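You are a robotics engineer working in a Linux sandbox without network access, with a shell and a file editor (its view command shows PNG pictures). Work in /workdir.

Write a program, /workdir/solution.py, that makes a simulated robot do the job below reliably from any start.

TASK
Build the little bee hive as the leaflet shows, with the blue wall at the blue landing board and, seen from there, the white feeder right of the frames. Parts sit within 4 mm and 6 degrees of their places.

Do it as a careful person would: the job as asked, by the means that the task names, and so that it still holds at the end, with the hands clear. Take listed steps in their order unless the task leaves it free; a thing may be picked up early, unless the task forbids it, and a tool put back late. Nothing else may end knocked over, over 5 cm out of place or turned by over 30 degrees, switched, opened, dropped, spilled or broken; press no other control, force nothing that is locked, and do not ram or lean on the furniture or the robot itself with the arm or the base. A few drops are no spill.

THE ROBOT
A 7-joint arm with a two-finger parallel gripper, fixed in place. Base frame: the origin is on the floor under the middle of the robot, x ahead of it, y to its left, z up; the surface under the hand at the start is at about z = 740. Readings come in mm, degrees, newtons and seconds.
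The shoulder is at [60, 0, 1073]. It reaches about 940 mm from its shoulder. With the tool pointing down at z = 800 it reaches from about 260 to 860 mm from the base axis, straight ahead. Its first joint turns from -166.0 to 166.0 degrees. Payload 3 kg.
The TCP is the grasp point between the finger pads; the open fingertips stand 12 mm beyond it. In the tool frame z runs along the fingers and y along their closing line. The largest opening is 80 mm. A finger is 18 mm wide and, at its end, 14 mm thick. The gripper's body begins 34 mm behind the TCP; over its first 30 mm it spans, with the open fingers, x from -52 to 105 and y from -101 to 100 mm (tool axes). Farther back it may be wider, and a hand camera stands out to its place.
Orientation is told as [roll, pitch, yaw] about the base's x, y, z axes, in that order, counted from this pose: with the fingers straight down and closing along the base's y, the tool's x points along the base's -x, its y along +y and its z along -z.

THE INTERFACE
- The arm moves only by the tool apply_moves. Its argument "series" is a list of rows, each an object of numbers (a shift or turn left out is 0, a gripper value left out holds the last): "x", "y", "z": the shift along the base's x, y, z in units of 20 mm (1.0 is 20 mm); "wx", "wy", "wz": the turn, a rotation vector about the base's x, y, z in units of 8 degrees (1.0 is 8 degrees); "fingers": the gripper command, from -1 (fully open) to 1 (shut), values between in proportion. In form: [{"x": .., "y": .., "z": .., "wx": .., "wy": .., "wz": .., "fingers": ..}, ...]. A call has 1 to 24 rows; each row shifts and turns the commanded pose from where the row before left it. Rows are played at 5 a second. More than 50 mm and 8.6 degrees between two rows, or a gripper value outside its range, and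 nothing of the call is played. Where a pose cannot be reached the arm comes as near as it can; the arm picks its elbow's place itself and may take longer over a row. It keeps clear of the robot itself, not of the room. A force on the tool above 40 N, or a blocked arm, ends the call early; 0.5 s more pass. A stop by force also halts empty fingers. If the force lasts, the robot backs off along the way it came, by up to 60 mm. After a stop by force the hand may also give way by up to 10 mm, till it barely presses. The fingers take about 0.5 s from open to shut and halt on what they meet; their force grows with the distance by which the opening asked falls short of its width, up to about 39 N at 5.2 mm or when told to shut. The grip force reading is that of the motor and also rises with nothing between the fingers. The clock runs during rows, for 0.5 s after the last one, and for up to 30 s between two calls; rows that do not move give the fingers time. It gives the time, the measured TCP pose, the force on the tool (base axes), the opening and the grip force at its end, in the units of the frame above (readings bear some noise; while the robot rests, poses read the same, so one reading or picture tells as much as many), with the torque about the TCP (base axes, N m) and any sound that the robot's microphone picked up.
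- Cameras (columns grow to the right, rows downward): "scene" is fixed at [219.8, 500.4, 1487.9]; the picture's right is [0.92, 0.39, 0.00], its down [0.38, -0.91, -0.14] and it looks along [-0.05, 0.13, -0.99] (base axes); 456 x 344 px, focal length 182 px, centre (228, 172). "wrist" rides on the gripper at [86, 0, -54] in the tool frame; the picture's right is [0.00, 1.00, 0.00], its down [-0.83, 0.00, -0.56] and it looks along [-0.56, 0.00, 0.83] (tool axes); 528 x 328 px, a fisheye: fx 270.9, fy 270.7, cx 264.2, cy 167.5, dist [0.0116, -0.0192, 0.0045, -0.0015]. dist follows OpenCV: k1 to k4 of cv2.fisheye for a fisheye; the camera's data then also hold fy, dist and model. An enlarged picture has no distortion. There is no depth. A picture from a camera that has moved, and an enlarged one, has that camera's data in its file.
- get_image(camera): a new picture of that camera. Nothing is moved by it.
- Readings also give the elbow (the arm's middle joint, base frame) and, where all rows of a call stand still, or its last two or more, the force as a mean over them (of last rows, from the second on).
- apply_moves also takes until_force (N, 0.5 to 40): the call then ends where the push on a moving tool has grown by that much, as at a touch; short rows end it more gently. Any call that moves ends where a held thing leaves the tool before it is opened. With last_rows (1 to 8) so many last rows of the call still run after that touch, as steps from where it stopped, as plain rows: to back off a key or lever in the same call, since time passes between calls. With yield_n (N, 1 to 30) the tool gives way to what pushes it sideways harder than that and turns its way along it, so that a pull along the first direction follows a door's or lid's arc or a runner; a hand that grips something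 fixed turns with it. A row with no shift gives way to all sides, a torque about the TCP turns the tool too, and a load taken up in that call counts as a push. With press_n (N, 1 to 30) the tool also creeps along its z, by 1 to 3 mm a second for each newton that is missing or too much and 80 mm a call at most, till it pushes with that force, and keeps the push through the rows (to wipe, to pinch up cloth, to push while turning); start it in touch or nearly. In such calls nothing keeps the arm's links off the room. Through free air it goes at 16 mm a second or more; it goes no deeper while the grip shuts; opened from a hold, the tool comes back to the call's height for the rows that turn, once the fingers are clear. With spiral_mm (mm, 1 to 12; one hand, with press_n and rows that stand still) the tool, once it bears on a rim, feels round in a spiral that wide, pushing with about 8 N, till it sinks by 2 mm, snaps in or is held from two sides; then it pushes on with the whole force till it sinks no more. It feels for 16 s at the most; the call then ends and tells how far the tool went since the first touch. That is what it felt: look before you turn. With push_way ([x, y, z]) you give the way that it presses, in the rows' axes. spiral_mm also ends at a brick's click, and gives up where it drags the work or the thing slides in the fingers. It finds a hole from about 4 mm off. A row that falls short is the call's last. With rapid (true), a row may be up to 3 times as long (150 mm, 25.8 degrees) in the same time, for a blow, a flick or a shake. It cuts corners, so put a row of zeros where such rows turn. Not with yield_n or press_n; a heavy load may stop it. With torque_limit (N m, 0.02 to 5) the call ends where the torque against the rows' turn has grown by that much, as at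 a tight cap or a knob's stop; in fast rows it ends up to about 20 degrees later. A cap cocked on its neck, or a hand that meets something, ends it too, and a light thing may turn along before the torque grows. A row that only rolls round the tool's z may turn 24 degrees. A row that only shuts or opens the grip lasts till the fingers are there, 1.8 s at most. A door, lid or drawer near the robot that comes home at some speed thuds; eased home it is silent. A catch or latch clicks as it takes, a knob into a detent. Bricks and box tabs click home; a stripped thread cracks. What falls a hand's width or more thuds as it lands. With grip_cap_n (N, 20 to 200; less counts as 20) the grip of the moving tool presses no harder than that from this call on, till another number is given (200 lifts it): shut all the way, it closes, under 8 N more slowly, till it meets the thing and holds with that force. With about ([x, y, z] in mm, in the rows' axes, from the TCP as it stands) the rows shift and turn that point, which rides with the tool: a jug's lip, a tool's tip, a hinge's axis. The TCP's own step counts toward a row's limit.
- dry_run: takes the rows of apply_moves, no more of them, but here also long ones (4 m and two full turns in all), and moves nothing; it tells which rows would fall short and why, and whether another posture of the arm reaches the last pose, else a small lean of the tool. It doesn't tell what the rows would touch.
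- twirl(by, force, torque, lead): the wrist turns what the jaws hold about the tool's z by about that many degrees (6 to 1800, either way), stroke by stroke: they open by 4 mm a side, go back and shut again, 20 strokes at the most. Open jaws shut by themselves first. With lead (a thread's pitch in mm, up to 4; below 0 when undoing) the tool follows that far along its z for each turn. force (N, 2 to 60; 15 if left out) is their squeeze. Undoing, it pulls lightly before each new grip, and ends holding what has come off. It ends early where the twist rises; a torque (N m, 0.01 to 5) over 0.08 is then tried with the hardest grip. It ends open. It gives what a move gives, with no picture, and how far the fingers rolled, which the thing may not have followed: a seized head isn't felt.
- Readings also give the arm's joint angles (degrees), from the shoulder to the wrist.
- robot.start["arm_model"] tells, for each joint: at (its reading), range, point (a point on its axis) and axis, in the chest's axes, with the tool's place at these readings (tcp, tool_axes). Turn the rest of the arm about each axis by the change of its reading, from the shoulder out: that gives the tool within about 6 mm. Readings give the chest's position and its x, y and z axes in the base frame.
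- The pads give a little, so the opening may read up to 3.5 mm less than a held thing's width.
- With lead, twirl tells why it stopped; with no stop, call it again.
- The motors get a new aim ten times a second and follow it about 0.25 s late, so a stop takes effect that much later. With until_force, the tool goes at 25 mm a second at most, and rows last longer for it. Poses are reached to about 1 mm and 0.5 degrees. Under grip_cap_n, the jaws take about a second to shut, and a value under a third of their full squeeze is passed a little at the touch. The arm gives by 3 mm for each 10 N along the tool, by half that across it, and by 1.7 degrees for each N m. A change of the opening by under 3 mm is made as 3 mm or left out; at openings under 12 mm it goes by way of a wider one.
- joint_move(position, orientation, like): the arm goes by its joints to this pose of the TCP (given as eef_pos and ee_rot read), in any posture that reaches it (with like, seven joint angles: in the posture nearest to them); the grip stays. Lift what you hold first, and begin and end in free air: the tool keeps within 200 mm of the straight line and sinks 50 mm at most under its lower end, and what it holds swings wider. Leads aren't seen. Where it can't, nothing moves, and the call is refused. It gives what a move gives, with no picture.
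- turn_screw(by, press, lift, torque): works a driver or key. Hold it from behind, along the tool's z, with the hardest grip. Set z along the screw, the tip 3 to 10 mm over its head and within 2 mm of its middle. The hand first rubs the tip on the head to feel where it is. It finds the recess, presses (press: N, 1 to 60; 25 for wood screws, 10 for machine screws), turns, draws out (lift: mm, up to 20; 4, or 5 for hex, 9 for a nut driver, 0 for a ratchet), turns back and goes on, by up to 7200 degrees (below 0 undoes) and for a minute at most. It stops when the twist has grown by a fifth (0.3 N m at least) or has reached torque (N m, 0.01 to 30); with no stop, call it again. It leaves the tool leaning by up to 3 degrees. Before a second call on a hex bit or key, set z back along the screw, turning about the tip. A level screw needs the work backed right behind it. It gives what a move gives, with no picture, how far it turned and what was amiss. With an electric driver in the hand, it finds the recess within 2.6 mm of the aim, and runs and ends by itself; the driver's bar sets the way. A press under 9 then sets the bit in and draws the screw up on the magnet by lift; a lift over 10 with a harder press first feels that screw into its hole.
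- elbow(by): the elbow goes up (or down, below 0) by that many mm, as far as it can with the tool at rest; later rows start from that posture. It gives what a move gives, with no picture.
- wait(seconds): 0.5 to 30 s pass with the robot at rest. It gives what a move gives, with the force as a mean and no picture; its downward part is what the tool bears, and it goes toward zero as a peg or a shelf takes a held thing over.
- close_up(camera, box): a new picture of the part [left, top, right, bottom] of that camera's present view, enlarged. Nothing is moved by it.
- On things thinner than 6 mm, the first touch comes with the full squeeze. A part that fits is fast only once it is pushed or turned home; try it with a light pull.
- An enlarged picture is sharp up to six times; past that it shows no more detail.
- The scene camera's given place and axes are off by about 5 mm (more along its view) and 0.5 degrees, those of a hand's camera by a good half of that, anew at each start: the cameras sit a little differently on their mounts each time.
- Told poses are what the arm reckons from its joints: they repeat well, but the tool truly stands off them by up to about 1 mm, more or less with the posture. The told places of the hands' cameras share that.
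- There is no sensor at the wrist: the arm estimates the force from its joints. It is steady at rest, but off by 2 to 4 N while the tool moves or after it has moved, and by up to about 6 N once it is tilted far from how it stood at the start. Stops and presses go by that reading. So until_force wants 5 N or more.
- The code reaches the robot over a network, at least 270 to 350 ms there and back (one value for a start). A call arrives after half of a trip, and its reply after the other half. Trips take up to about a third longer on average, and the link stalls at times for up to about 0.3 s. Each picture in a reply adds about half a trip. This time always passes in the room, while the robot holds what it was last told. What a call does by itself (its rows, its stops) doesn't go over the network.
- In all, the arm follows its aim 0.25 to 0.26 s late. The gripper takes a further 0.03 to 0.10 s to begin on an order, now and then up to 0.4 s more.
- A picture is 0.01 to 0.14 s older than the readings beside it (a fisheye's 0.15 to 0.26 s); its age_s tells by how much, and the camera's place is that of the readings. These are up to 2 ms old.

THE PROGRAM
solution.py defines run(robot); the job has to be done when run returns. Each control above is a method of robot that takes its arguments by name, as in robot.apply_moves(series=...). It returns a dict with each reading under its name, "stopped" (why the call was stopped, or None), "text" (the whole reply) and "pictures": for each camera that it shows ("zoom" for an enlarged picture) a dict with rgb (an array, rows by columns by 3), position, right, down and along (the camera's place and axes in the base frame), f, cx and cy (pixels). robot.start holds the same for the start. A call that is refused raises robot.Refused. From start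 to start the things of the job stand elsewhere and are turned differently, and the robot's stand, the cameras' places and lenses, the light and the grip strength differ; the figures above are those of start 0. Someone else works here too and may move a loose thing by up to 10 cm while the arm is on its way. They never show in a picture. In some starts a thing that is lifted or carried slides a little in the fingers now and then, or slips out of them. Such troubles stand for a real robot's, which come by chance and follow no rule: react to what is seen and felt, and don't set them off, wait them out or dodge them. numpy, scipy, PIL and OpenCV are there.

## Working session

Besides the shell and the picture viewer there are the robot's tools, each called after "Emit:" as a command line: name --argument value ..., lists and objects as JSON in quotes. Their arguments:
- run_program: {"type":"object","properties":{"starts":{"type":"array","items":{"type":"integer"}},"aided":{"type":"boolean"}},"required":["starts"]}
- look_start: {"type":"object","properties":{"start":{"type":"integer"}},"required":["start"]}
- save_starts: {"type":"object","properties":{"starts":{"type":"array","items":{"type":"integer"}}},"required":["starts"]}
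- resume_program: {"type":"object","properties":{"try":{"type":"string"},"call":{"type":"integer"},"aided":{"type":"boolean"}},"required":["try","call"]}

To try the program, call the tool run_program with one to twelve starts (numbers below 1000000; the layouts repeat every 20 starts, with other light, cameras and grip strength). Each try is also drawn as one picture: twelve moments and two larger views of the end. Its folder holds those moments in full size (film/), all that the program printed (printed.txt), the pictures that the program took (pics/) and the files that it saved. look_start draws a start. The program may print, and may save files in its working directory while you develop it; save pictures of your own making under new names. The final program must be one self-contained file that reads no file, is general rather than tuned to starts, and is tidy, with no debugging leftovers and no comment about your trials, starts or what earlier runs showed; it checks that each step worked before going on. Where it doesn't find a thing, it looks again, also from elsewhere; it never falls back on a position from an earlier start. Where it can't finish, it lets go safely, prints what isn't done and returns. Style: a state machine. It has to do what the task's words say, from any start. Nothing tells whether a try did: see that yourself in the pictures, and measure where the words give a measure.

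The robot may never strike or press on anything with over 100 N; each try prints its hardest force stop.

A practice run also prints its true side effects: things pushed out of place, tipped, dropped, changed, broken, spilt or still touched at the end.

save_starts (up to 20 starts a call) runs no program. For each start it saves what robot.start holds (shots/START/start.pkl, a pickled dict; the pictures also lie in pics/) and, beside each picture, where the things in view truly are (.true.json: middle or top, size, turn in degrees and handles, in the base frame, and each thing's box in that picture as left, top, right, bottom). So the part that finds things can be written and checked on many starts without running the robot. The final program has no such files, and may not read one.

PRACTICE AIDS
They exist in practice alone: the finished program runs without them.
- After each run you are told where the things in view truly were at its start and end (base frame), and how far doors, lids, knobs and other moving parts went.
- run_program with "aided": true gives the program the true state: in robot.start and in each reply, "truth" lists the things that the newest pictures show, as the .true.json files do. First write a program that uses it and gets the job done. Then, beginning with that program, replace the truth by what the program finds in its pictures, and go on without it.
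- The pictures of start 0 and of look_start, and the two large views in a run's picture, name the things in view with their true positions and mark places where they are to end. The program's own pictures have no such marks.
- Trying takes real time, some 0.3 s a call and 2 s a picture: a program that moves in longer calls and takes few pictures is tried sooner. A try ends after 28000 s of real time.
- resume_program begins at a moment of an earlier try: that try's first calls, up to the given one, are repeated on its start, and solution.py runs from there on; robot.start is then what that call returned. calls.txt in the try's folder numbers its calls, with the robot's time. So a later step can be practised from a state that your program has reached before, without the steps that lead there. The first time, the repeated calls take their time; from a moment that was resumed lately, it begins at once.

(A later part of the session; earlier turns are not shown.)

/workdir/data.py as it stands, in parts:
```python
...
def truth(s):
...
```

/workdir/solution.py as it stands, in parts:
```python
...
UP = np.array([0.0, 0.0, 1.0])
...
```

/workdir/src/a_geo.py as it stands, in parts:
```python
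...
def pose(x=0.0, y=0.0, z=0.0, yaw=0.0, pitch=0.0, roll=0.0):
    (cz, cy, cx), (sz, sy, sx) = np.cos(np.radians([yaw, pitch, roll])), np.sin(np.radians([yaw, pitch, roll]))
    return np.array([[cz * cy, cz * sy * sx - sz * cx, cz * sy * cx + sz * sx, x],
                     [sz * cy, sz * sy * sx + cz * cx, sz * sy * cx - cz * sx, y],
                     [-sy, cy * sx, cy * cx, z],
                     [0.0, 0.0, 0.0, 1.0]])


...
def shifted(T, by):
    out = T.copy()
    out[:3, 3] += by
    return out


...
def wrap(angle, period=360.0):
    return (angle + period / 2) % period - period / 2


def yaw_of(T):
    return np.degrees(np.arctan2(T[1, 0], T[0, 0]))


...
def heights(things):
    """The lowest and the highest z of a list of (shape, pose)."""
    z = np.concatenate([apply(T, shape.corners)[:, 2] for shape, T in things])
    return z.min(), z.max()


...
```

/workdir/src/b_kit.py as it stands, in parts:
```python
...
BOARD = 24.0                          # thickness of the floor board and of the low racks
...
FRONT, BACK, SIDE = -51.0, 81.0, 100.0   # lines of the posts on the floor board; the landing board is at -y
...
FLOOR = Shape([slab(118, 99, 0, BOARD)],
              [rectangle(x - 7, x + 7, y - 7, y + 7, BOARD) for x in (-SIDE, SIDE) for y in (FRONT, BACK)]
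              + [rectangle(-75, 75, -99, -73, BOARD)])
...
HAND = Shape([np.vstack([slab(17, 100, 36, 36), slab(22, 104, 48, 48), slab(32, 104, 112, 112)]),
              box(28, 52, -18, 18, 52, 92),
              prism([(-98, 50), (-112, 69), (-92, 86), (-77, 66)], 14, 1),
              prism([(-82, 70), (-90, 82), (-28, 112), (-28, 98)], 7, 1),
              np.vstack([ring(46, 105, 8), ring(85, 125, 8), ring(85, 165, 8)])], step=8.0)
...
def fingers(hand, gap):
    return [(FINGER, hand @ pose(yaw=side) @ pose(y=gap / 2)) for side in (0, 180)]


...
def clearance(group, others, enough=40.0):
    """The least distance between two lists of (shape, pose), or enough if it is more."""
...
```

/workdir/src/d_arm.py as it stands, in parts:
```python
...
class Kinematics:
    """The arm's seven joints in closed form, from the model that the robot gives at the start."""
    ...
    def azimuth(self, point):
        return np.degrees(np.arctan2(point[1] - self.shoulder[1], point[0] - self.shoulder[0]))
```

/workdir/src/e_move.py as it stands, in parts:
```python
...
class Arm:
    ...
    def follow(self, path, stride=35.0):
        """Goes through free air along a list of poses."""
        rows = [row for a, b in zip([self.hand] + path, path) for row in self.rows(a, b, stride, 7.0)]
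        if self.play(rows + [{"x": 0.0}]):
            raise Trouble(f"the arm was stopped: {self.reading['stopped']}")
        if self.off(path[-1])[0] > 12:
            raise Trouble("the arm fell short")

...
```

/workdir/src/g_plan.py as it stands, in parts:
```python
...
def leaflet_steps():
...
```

View /workdir/start0/pics/000_scene.png

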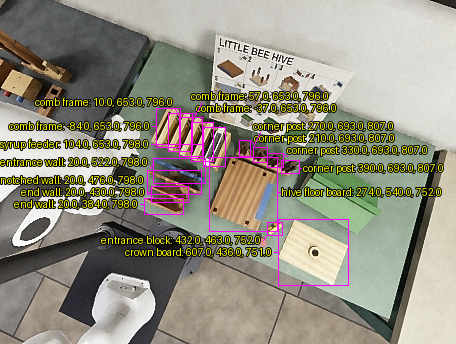

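```bash
cd /workdir && ls runs pics | head -80; cat t9.py t12.py show.py mont.py dev.py; cat survey2.py; python survey2.py | head -60
```

```text
pics:
m.png
m2.png
m3.png
scenes0.png
scenes1.png
wrists0.png
wrists1.png

runs:
002_start1
003_start0
004_start1
005_start18
006_start1
007_start0
007_start1
007_start2
007_start3
007_start4
007_start5
007_start6
007_start7
007_start8
007_start9
008_start22
008_start26
008_start27
008_start30
008_start31
008_start32
008_start33
008_start34
008_start35
008_start36
008_start37
008_start39
from data import *
import time,sys
from multiprocessing import Pool
cv2.setNumThreads(1)
KINDS=dict(leaflet=(LEAFLET_KIND,1),roof=(ROOF_KIND,1),crown=(CROWN_KIND,1),blue=(BLUE_KIND,1),back=(BACK_KIND,1),end=(END_KIND,2),feeder=(FEEDER_KIND,1),frame=(FRAME_KIND,4),post=(POST_KIND,4),block=(BLOCK_KIND,1),plug=(PLUG_KIND,1))
def err(kind,T,tr):
    if not tr: return f'{T[:2,3].round()}{yaw_of(T):.0f}'
    U=min(tr,key=lambda U:np.linalg.norm(U[:3,3]-T[:3,3])); p=apply(T,[0,-0.5,0]) if kind is BLOCK_KIND else T[:3,3]
    return f'{np.linalg.norm(U[:3,3]-p):.1f}/{wrap(yaw_of(T)-yaw_of(U),kind.period):.0f}'
def job(a):
    s,V,tr=a; t=time.time(); out=[f'{s}:']
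    f=locate([V[2]],FLOOR_KIND,[60,0],900); out.append(f'floor {f[0][0]:.2f} {err(FLOOR_KIND,f[0][1],tr["floor"])}')
    M,F,share=calibrate(V[1:],f[0][1]); out.append(f'cal {share:.2f} {M[:3,3].round(1)} {err(FLOOR_KIND,F,tr["floor"])} {time.time()-t:.0f}s\n   ')
    for v in V: v.remount(M)
    things=[(FLOOR,F)]
    for n,(k,c) in KINDS.items():
        t=time.time(); r=locate(V[1:4],k,F[:3,3],600,things,c+1)
        out.append(n+' '+' '.join(f'{b:.2f}:{err(k,T,tr.get(n))}' for b,T in r[:c])+(f' ({r[c][0]:.2f})' if len(r)>c else '')+f' {time.time()-t:.0f}s|')
        things+=[(k.shape,T) for b,T in r[:c] if b>0.4]
    return ' '.join(out)
sel=eval(sys.argv[1])
with Pool(2) as p:
    for o in p.imap(job,[a for a in logs() if a[0] in sel]): print(o,flush=True)
from data import *
from multiprocessing import Pool
def job(a):
    s,V,tr=a; M,F,share=calibrate(V[1:],tr['floor'][0]); out={}; things=[(FLOOR,F)]
    for v in V: v.remount(M)
    for n,k in (('leaflet',LEAFLET_KIND),('roof',ROOF_KIND),('plug',PLUG_KIND)):
        r=locate(V[1:],k,F[:3,3],600,things)
        if r: out[n]=r[0][1]; things.append((k.shape,r[0][1])); print(s,n,round(r[0][0],2),r[0][1][:2,3].round(),round(yaw_of(r[0][1])),end=' | ')
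    print(flush=True)
    return s%20,out
with Pool(2) as p: pickle.dump(dict(p.map(job,list(logs()))),open('extra.pkl','wb'))
import sys,pickle,cv2,numpy as np
from mont import mont
L=pickle.load(open(sys.argv[1],'rb'))
idx=eval(sys.argv[2]); cols=int(sys.argv[3]); sc=float(sys.argv[4])
ims=[]
for i in idx:
    if i>=len(L): break
    im=np.ascontiguousarray(L[i]['rgb'][:,:,::-1]); cv2.putText(im,f"{i} {L[i]['name']}",(4,14),0,0.5,(0,255,255),1); ims.append(im)
mont(ims,sys.argv[5] if len(sys.argv)>5 else 'pics/m.png',cols,sc)
import sys, cv2, numpy as np
def mont(files,out,cols=3,scale=1.0):
    ims=[cv2.imread(f) if isinstance(f,str) else f for f in files]
    ims=[cv2.resize(i,None,fx=scale,fy=scale,interpolation=cv2.INTER_CUBIC) for i in ims]
    h=max(i.shape[0] for i in ims); w=max(i.shape[1] for i in ims)
    rows=(len(ims)+cols-1)//cols
    M=np.zeros((rows*h,cols*w,3),np.uint8)
    for k,i in enumerate(ims):
        M[k//cols*h:k//cols*h+i.shape[0],k%cols*w:k%cols*w+i.shape[1]]=i
    cv2.imwrite(out,M)
if __name__=='__main__':
    mont(sys.argv[4:],sys.argv[1],int(sys.argv[2]),float(sys.argv[3]))
import numpy as np, cv2, time, pickle
from scipy.spatial.transform import Rotation as Rot
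R0=np.diag([-1.,1,-1])
def rpy2R(rpy): return Rot.from_euler('xyz',rpy,degrees=True).as_matrix()@R0
def R2rpy(R): return Rot.from_matrix(R@R0).as_euler('xyz',degrees=True)
def ori(yaw,pitch=0,roll=0): return rpy2R([roll,pitch,yaw])
CAM_P=np.array([86.,0,-54]); CAM_A=np.array([-0.5629,0,0.8265])
class Arm:
    def __init__(s,robot):
        s.r=robot; s.last=robot.start; s.f=-1; s.log=[]
    @property
    def p(s): return np.array(s.last['eef_pos'],float)
    @property
    def R(s): return rpy2R(s.last['ee_rot'])
    def play(s,rows,**k):
        t=time.time()
        s.last=s.r.apply_moves(series=rows,**k)
        return s.last
    def rows(s,p,R,step=40,rstep=8,rv=None):
        d=np.array(p,float)-s.p
        w=Rot.from_matrix(R@s.R.T).as_rotvec(degrees=True) if rv is None else np.array(rv,float)
        n=max(1,int(np.ceil(max(np.linalg.norm(d)/step,np.linalg.norm(w)/rstep))))
        return [dict(x=d[0]/n/20,y=d[1]/n/20,z=d[2]/n/20,wx=w[0]/n/8,wy=w[1]/n/8,wz=w[2]/n/8) for i in range(n)]
    def go(s,p,R=None,step=40,rstep=8,rest=0,**k):
        R=s.R if R is None else R
        rows=s.rows(p,R,step,rstep)+[dict(x=0)]*rest
        for i in range(0,len(rows),24):
            s.play(rows[i:i+24],**k)
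            if s.last['stopped']: break
        return s.last
    def grip(s,gap,**k):
        return s.play([dict(fingers=float(np.clip(1-gap/40,-1,1)))],**k)
    def view(s,target,dist,yaw,pitch=0,**k):
        R=ori(yaw,pitch)
        p=np.array(target,float)-R@CAM_A*dist-R@CAM_P
        return p,R
    def shot(s,name,box=None,cam='wrist'):
        r=s.r.get_image(camera=cam) if box is None else s.r.close_up(camera=cam,box=box)
        pic=dict(list(r['pictures'].values())[0]); pic['name']=name; pic['eef_pos']=s.last['eef_pos']; pic['ee_rot']=s.last['ee_rot']; pic['q']=s.last['joint angles']; pic['gap']=s.last['finger_gap']
        s.log.append(pic); return pic
    def save(s,name='log.pkl'): pickle.dump(s.log,open(name,'wb'))
def zbox(k,c=(264,164)): return [c[0]-264/k,c[1]-164/k,c[0]+264/k,c[1]+164/k]
import pickle, json, numpy as np
for s in range(20):
    t=json.load(open(f'shots/{s}/pics/000_scene.true.json'))['things']+json.load(open(f'shots/{s}/pics/000_wrist.true.json'))['things']
    seen=set(); out={}
    for th in t:
        k=(th['name'],tuple(th['centre']))
        if k in seen: continue
        seen.add(k)
        out.setdefault(th['name'],[]).append((int(th['centre'][0]),int(th['centre'][1]),int(th['yaw'])))
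    print(s,' | '.join(f"{k.split()[-2] if k.split()[-1] in('wall','board') else k.split()[-1]} {' '.join(str(x).replace(' ','') for x in v)}" for k,v in out.items()))
0 floor (274,540,91) | post (210,693,0) (270,693,90) (330,693,0) (390,693,90) | end (20,384,0) (20,430,0) | notched (20,476,0) | entrance (20,522,0) | frame (-84,653,0) (-37,653,0) (10,653,0) (57,653,0) | feeder (104,653,0) | block (432,463,56) | crown (607,436,-4)
1 floor (415,-302,-88) | post (593,-210,-90) (593,-270,0) (593,-330,-90) (593,-390,0) | end (284,-20,-90) (330,-20,-90) | notched (376,-20,-90) | entrance (422,-20,-90) | frame (553,84,-90) (553,37,-90) (553,-10,-90) (553,-57,-90) | feeder (553,-104,-90) | block (268,-378,-131) | crown (368,-623,-87)
2 floor (365,520,-5) | post (260,693,0) (320,693,90) (380,693,0) (440,693,90) | end (70,384,0) (70,430,0) | notched (70,476,0) | entrance (70,522,0) | frame (-34,653,0) (13,653,0) (60,653,0) (107,653,0) | feeder (154,653,0) | block (188,421,-65) | crown (692,484,-12)
3 floor (444,-332,-87) | post (593,-260,-90) (593,-320,0) (593,-380,-90) (593,-440,0) | end (284,-70,-90) (330,-70,-90) | notched (376,-70,-90) | entrance (422,-70,-90) | frame (553,34,-90) (553,-13,-90) (553,-60,-90) (553,-107,-90) | feeder (553,-154,-90) | block (262,-294,85) | crown (387,-628,-102)
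4 floor (438,-400,-90) | post (593,-310,-90) (593,-370,0) (593,-430,-90) (593,-490,0) | end (284,-120,-90) (330,-120,-90) | notched (376,-120,-90) | entrance (422,-120,-90) | frame (553,-16,-90) (553,-63,-90) (553,-110,-90) (553,-157,-90) | feeder (553,-204,-90) | block (308,-242,82) | crown (343,-697,-100)
5 floor (354,455,-2) | post (260,643,0) (320,643,90) (380,643,0) (440,643,90) | end (70,334,0) (70,380,0) | notched (70,426,0) | entrance (70,472,0) | frame (-34,603,0) (13,603,0) (60,603,0) (107,603,0) | feeder (214,689,-180) | block (282,314,-3) | crown (670,395,-1)
6 floor (475,446,-49) | post (532,589,-45) (575,547,45) (617,504,-45) (660,462,45) | end (179,505,-45) (212,537,-45) | notched (244,570,-45) | entrance (277,603,-45) | frame (296,769,-45) (329,736,-45) (362,702,-45) (396,669,-45) | feeder (429,636,-45) | block (277,418,32) | crown (648,102,-46)
7 floor (558,363,-48) | post (603,518,-45) (646,476,45) (688,433,-45) (730,391,45) | end (250,434,-45) (283,467,-45) | notched (315,499,-45) | entrance (348,532,-45) | frame (367,698,-45) (400,665,-45) (433,631,-45) (467,598,-45) | feeder (500,565,-45) | block (407,261,-106) | crown (771,27,110)
8 floor (418,-354,-93) | post (593,-260,-90) (593,-320,0) (593,-380,-90) (593,-440,0) | end (284,-70,-90) (330,-70,-90) | notched (376,-70,-90) | entrance (422,-70,-90) | frame (553,34,-90) (553,-13,-90) (553,-60,-90) (553,-107,-90) | feeder (553,-154,-90) | block (294,-184,-49) | crown (362,-641,91)
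9 floor (439,-352,95) | post (593,-260,-90) (593,-320,0) (593,-380,-90) (593,-440,0) | end (284,-70,-90) (330,-70,-90) | notched (376,-70,-90) | entrance (422,-70,-90) | frame (553,34,-90) (553,-13,-90) (553,-60,-90) (553,-107,-90) | feeder (553,-154,-90) | block (276,-279,169) | crown (320,-623,-80)
10 floor (338,458,-4) | post (260,643,0) (320,643,90) (380,643,0) (440,643,90) | end (70,334,0) (70,380,0) | notched (70,426,0) | entrance (70,472,0) | frame (-34,603,0) (13,603,0) (60,603,0) (107,603,0) | feeder (154,603,0) | block (518,384,145) | crown (726,371,-176)
11 floor (628,204,-45) | post (674,377,-45) (716,334,45) (759,292,-45) (801,250,45) | end (321,293,-45) (354,325,-45) | notched (386,358,-45) | entrance (419,390,-45) | frame (438,556,-45) (471,523,-45) (504,490,-45) (537,457,-45) | feeder (571,424,-45) | block (400,199,162) | crown (754,-47,-39)
12 floor (327,606,0) | post (210,743,0) (270,743,90) (330,743,0) (390,743,90) | end (20,434,0) (20,480,0) | notched (20,526,0) | entrance (20,572,0) | frame (-84,703,0) (-37,703,0) (10,703,0) (57,703,0) | feeder (104,703,0) | block (331,450,2) | crown (598,470,4)
13 floor (453,-438,-89) | post (593,-360,-90) (593,-420,0) (593,-480,-90) (593,-540,0) | end (284,-170,-90) (330,-170,-90) | notched (376,-170,-90) | entrance (422,-170,-90) | frame (553,-66,-90) (553,-113,-90) (553,-160,-90) (553,-207,-90) | feeder (553,-254,-90) | block (297,-272,17) | crown (332,-755,-90)
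14 floor (288,535,2) | post (210,693,0) (270,693,90) (330,693,0) (390,693,90) | end (20,384,0) (20,430,0) | notched (20,476,0) | entrance (20,522,0) | frame (-84,653,0) (-37,653,0) (10,653,0) (57,653,0) | feeder (104,653,0) | block (140,372,-100) | crown (586,436,0)
15 floor (435,-418,-93) | post (593,-310,-90) (593,-370,0) (593,-430,-90) (593,-490,0) | end (284,-120,-90) (330,-120,-90) | notched (376,-120,-90) | entrance (422,-120,-90) | frame (553,-16,-90) (553,-63,-90) (553,-110,-90) (553,-157,-90) | feeder (675,-203,-176) | block (236,-257,86) | crown (359,-702,-80)
16 floor (357,532,-2) | post (260,693,0) (320,693,90) (380,693,0) (440,693,90) | end (70,384,0) (70,430,0) | notched (70,476,0) | entrance (70,522,0) | frame (-34,653,0) (13,653,0) (60,653,0) (107,653,0) | feeder (154,653,0) | block (169,384,76) | crown (692,449,3)
17 floor (558,265,-45) | post (603,448,-45) (645,405,45) (688,363,-45) (730,321,45) | end (250,364,-45) (283,396,-45) | notched (315,429,-45) | entrance (348,461,-45) | frame (367,627,-45) (400,594,-45) (433,561,-45) (466,528,-45) | feeder (500,494,-45) | block (344,302,3) | crown (686,27,-44)
18 floor (330,551,-3) | post (260,693,0) (320,693,90) (380,693,0) (440,693,90) | end (70,384,0) (70,430,0) | notched (70,476,0) | entrance (70,522,0) | frame (-34,653,0) (13,653,0) (60,653,0) (107,653,0) | feeder (154,653,0) | block (498,452,30) | crown (676,423,0)
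19 floor (333,470,91) | post (210,643,0) (270,643,90) (330,643,0) (390,643,90) | end (20,334,0) (20,380,0) | notched (20,426,0) | entrance (20,472,0) | frame (-84,603,0) (-37,603,0) (10,603,0) (57,603,0) | feeder (104,603,0) | block (139,368,156) | crown (587,378,-7)
```

```bash
cd /workdir && python show.py runs/007_start3/log.pkl "range(8)" 4 0.8 pics/m.png; ls runs/00[3456]*; ls runs/004_start1/pics | head -50
```

```text
runs/003_start0:
calls.txt
film
film.png
pics
printed.txt
solution.py

runs/004_start1:
calls.txt
film
film.png
log.pkl
pics
printed.txt
solution.py

runs/005_start18:
calls.txt
film
film.png
log.pkl
pics
printed.txt
solution.py

runs/006_start1:
calls.txt
film
film.png
log.pkl
pics
printed.txt
solution.py
000_scene.json
000_scene.png
000_wrist.json
000_wrist.png
004_wrist.json
004_wrist.png
005_zoom.json
005_zoom.png
006_zoom.json
006_zoom.png
007_zoom.json
007_zoom.png
015_wrist.json
015_wrist.png
016_zoom.json
016_zoom.png
021_wrist.json
021_wrist.png
022_zoom.json
022_zoom.png
027_wrist.json
027_wrist.png
028_zoom.json
028_zoom.png
033_zoom.json
033_zoom.png
037_zoom.json
037_zoom.png
042_zoom.json
042_zoom.png
047_wrist.json
047_wrist.png
048_zoom.json
048_zoom.png
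053_wrist.json
053_wrist.png
054_zoom.json
054_zoom.png
059_wrist.json
059_wrist.png
060_zoom.json
060_zoom.png
065_wrist.json
065_wrist.png
066_zoom.json
066_zoom.png
071_wrist.json
071_wrist.png
072_zoom.json
072_zoom.png
```

View /workdir/pics/m.png

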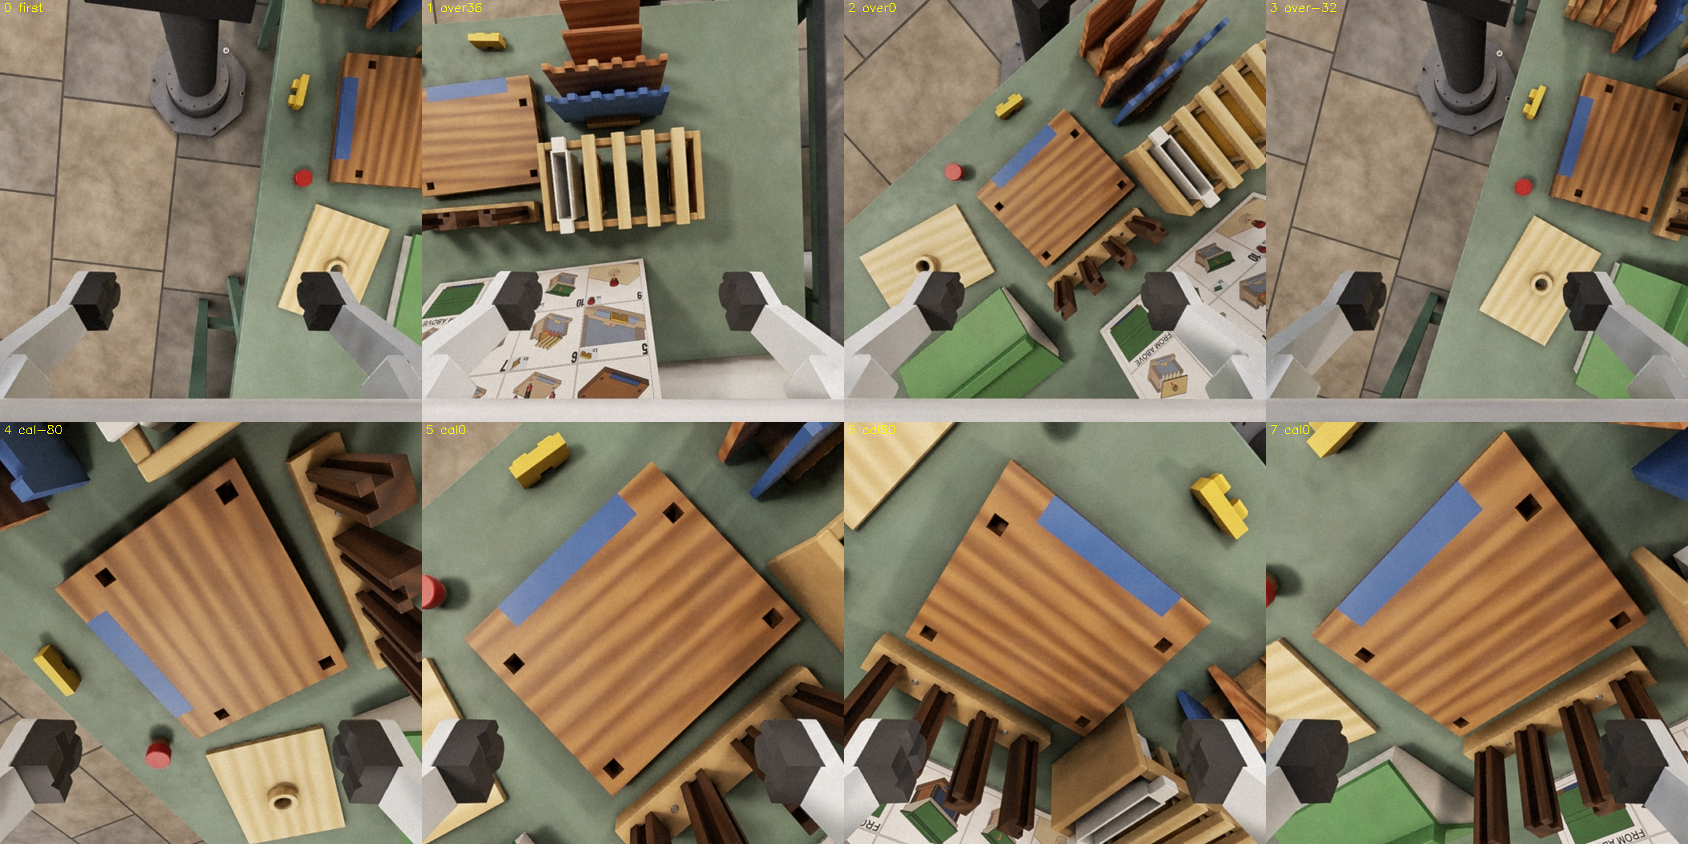

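```bash
cd /workdir && export OMP_NUM_THREADS=1 && cat > t13.py <<'E'
from data import *
extra=pickle.load(open('extra.pkl','rb'))
for s in (2,11,12,16,17,6,13,5):
    st=pickle.load(open(f'shots/{s}/start.pkl','rb')); K=Kinematics(st); R=extra[s]['roof']
    print(s,R[:2,3].round(),round(yaw_of(R)),'r',round(np.hypot(R[0,3]-60,R[1,3])),'rel',round(wrap(yaw_of(R)-K.azimuth(R[:3,3]),180)))
    for x in (0,20,40,100):
      o=[]
      for p in (0,20,30,40,50,60):
        c=[]
        for lift in (0,30,90):
          c.append(min(K.follow([shifted(R@pose(sx*x,0,85.5,y,sp*p),lift*UP)])[0] for sx in (1,-1) for y in (0,180) for sp in (1,-1)))
        o.append('/'.join(f'{v:.1f}' for v in c))
      print('   ',x,'  '.join(o))
print(K.low,K.high,K.points,K.hand)
E
python t13.py
```

```text
2 [625. 702.] 0 r 901 rel -51
    0 inf/inf/inf  inf/inf/inf  inf/inf/inf  inf/inf/inf  inf/inf/inf  inf/inf/inf
    20 inf/inf/inf  inf/inf/inf  inf/inf/inf  inf/inf/inf  inf/inf/inf  inf/inf/1.1
    40 inf/inf/inf  inf/inf/inf  inf/inf/inf  inf/inf/inf  inf/2.4/0.2  6.0/0.9/0.3
    100 inf/inf/inf  inf/4.2/2.8  0.1/0.1/0.1  0.1/0.1/0.1  0.2/0.2/0.2  0.3/0.3/0.3
11 [954.  87.] 130 r 898 rel -56
    0 inf/inf/inf  inf/inf/inf  inf/inf/inf  inf/inf/inf  inf/inf/inf  inf/inf/inf
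    20 inf/inf/inf  inf/inf/inf  inf/inf/inf  inf/inf/inf  inf/inf/inf  inf/inf/inf
    40 inf/inf/inf  inf/inf/inf  inf/inf/inf  inf/inf/inf  inf/inf/inf  inf/inf/1.4
    100 inf/inf/inf  inf/inf/inf  inf/1.5/0.6  0.3/0.1/0.1  0.2/0.2/0.2  0.3/0.3/0.3
12 [611. 702.] 5 r 893 rel -47
    0 inf/inf/inf  inf/inf/inf  inf/inf/inf  inf/inf/inf  inf/inf/1.2  inf/3.1/0.3
    20 inf/inf/inf  inf/inf/inf  inf/inf/inf  inf/inf/0.6  1.6/0.2/0.2  0.8/0.3/0.3
    40 inf/inf/inf  inf/inf/inf  inf/inf/1.7  0.2/0.1/0.1  0.2/0.2/0.2  0.4/0.3/0.3
    100 inf/inf/inf  0.0/0.0/0.0  0.1/0.1/0.1  0.2/0.1/0.1  0.3/0.3/0.3  0.4/0.4/0.4
16 [643. 665.] 176 r 884 rel -53
    0 inf/inf/inf  inf/inf/inf  inf/inf/inf  inf/inf/inf  inf/inf/2.4  inf/inf/0.4
    20 inf/inf/inf  inf/inf/inf  inf/inf/inf  inf/inf/1.7  4.8/0.7/0.2  2.1/0.4/0.3
    40 inf/inf/inf  inf/inf/inf  inf/inf/inf  1.0/0.2/0.1  0.2/0.2/0.2  0.4/0.3/0.3
    100 inf/inf/inf  0.0/0.0/0.0  0.1/0.1/0.1  0.1/0.1/0.1  0.2/0.2/0.2  0.3/0.4/0.3
17 [892. 160.] 111 r 847 rel -80
    0 inf/inf/inf  inf/inf/inf  inf/inf/inf  inf/inf/inf  inf/inf/inf  inf/inf/inf
    20 inf/inf/inf  inf/inf/inf  inf/inf/inf  inf/inf/inf  inf/inf/inf  inf/inf/inf
    40 inf/inf/inf  inf/inf/inf  inf/inf/inf  inf/inf/inf  inf/inf/inf  inf/inf/inf
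    100 inf/inf/inf  inf/inf/inf  inf/inf/inf  inf/inf/inf  inf/inf/inf  inf/inf/inf
6 [835. 313.] 42 r 836 rel 20
    0 inf/inf/inf  0.0/0.0/0.0  0.0/0.0/0.0  0.1/0.1/0.1  0.2/0.2/0.2  0.6/0.5/0.4
    20 inf/inf/inf  0.0/0.0/0.0  0.0/0.0/0.0  0.1/0.1/0.1  0.2/0.2/0.2  0.7/0.4/0.4
    40 0.0/0.0/0.0  0.0/0.0/0.0  0.0/0.0/0.0  0.1/0.1/0.0  0.2/0.2/0.1  0.6/0.5/0.4
    100 0.0/0.0/0.0  0.0/0.0/0.0  0.1/0.1/0.1  0.2/0.2/0.2  0.7/0.5/0.4  1.4/1.3/1.2
13 [ 559. -737.] 85 r 890 rel -39
    0 inf/inf/inf  inf/inf/inf  inf/inf/inf  inf/3.4/0.2  1.0/0.2/0.2  0.6/0.3/0.3
    20 inf/inf/inf  inf/inf/inf  inf/2.9/0.6  0.1/0.1/0.1  0.2/0.2/0.2  0.4/0.4/0.3
    40 inf/inf/inf  inf/inf/inf  0.0/0.0/0.0  0.1/0.1/0.1  0.3/0.2/0.2  0.4/0.4/0.4
    100 inf/inf/inf  0.0/0.0/0.0  0.1/0.1/0.1  0.2/0.2/0.2  0.3/0.3/0.3  0.6/0.5/0.5Traceback (most recent call last):
  File "/workdir/t13.py", line 4, in <module>
    st=pickle.load(open(f'shots/{s}/start.pkl','rb')); K=Kinematics(st); R=extra[s]['roof']
                                                                           ~~~~~~~~^^^^^^^^
KeyError: 'roof'
```

```bash
cd /workdir && export OMP_NUM_THREADS=1 && cat > t14.py <<'E'
from data import *
for s in range(20):
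    st=pickle.load(open(f'shots/{s}/start.pkl','rb')); K=Kinematics(st); tr=truth(s); H=tr['floor'][0]
    S=H@pose(0,FRONT-4.5,BOARD); o=[]
    for y,p in ((-90,36),(-90,48),(90,-36),(90,-45)):
        h=S@pose(0,-16.5,18,y,p); b=shifted(h,-50*H[:3,1]+12*UP)
        o.append(K.follow([h,b,shifted(b,100*UP)])[0])
    B=tr['block'][0]; q=[]
    for y,p in ((-90,36),(-90,48),(90,-36),(90,-45)):
        h=B@pose(0,-16.5,18,y,p)
        q.append(K.follow([h,shifted(h,100*UP),shifted(h,200*UP)])[0])
    print(s,np.round(o,1),np.round(q,1),round(wrap(yaw_of(H)-90-K.azimuth(H[:3,3]))),round(wrap(yaw_of(B)-90-K.azimuth(B[:3,3]))),round(np.hypot(B[0,3]-60,B[1,3])))
steps=leaflet_steps(); built=[(FLOOR,np.eye(4))]+[(s.kind.shape,s.seats[0]) for s in steps[:8]]
for y,p in ((-90,24),(-90,30),(-90,36),(-90,48),(90,-24),(90,-30),(90,-36),(90,-45)):
  for ty,tz in ((-16.5,18),(-13,18),(-13,14)):
    h=pose(0,FRONT-4.5,BOARD)@pose(0,ty,tz,y,p)
    print(y,p,ty,tz,round(clearance([(HAND,h)],built),1),round(clearance(fingers(h,56),built),1),round(heights([(HAND,h)])[0],1))
E
python t14.py
```

```text
0 [0.1 0.1 0.1 0.1] [0.1 0.2 0.1 0.2] -67 -85 594
1 [1.  1.6 1.  1. ] [2.1 2.8 2.1 2.7] -138 -160 431
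2 [1.2 1.5 1.2 1.4] [2.3 1.1 3.7 3.7] -155 132 440
3 [1.1 2.4 1.1 1.8] [0.1 0.1 2.  1.7] -136 51 357
4 [0.9 1.2 0.8 0.8] [0.  0.  1.  0.7] -133 36 347
5 [1.9 2.1 1.9 1.6] [2.2 2.1 2.2 2. ] -149 -148 385
6 [2.1 4.7 2.4 3.9] [0.8 1.1 0.8 0.8] 174 -121 471
7 [2.1 4.6 2.1 3.6] [0.9 1.6 3.4 3.3] -174 127 434
8 [1.  1.1 1.  1.9] [1.6 1.  1.6 1.1] -138 -101 298
9 [0.  0.  0.7 0.8] [2.7 3.3 4.5 5. ] 48 131 353
10 [1.3 1.5 1.3 1.4] [0.  0.1 0.  0. ] -153 15 598
11 [1.2 1.5 1.2 1.4] [0.  0.  1.4 0.8] -155 42 394
12 [1.1 1.4 1.1 1.3] [1.3 1.5 1.3 1.4] -156 -147 525
13 [0.6 0.9 0.6 0.8] [0.1 0.  0.1 0. ] -131 -24 361
14 [1.3 1.5 1.3 1.5] [0.4 0.4 3.3 3.2] -155 92 381
15 [0.9 0.9 0.9 1.1] [0.1 0.1 1.5 1.4] -135 52 311
16 [1.2 1.4 1.2 1.3] [0.3 0.3 0.3 0.3] -153 -88 399
17 [1.6 2.4 1.6 2.1] [1.1 1.9 1.1 1.5] -163 -134 415
18 [1.3 1.5 1.3 1.5] [0.2 0.3 0.2 0.3] -157 -106 629
19 [0.1 0.1 0.1 0.1] [0. 0. 0. 0.] -59 -12 376
-90 24 -16.5 18 7.0 3.4 68.0
-90 24 -13 18 3.6 -0.1 68.0
-90 24 -13 14 3.6 -0.6 64.0
-90 30 -16.5 18 8.7 2.7 61.0
-90 30 -13 18 7.3 -0.8 61.0
-90 30 -13 14 7.3 -0.9 57.0
-90 36 -16.5 18 11.4 2.2 53.5
-90 36 -13 18 10.7 -0.6 53.5
-90 36 -13 14 7.6 -1.3 49.5
-90 48 -16.5 18 14.4 1.6 38.2
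-90 48 -13 18 14.4 -1.9 38.2
-90 48 -13 14 10.5 -0.9 34.2
90 -24 -16.5 18 -6.4 3.4 47.8
90 -24 -13 18 -9.6 -0.1 47.8
90 -24 -13 14 -8.0 -0.6 43.8
90 -30 -16.5 18 -2.5 2.7 36.3
90 -30 -13 18 -3.2 -0.8 36.3
90 -30 -13 14 -4.0 -0.9 32.3
90 -36 -16.5 18 5.0 2.2 24.8
90 -36 -13 18 1.5 -0.6 24.8
90 -36 -13 14 1.5 -1.3 20.8
90 -45 -16.5 18 12.7 1.7 8.1
90 -45 -13 18 10.2 -1.8 8.1
90 -45 -13 14 13.0 -1.1 4.1
```

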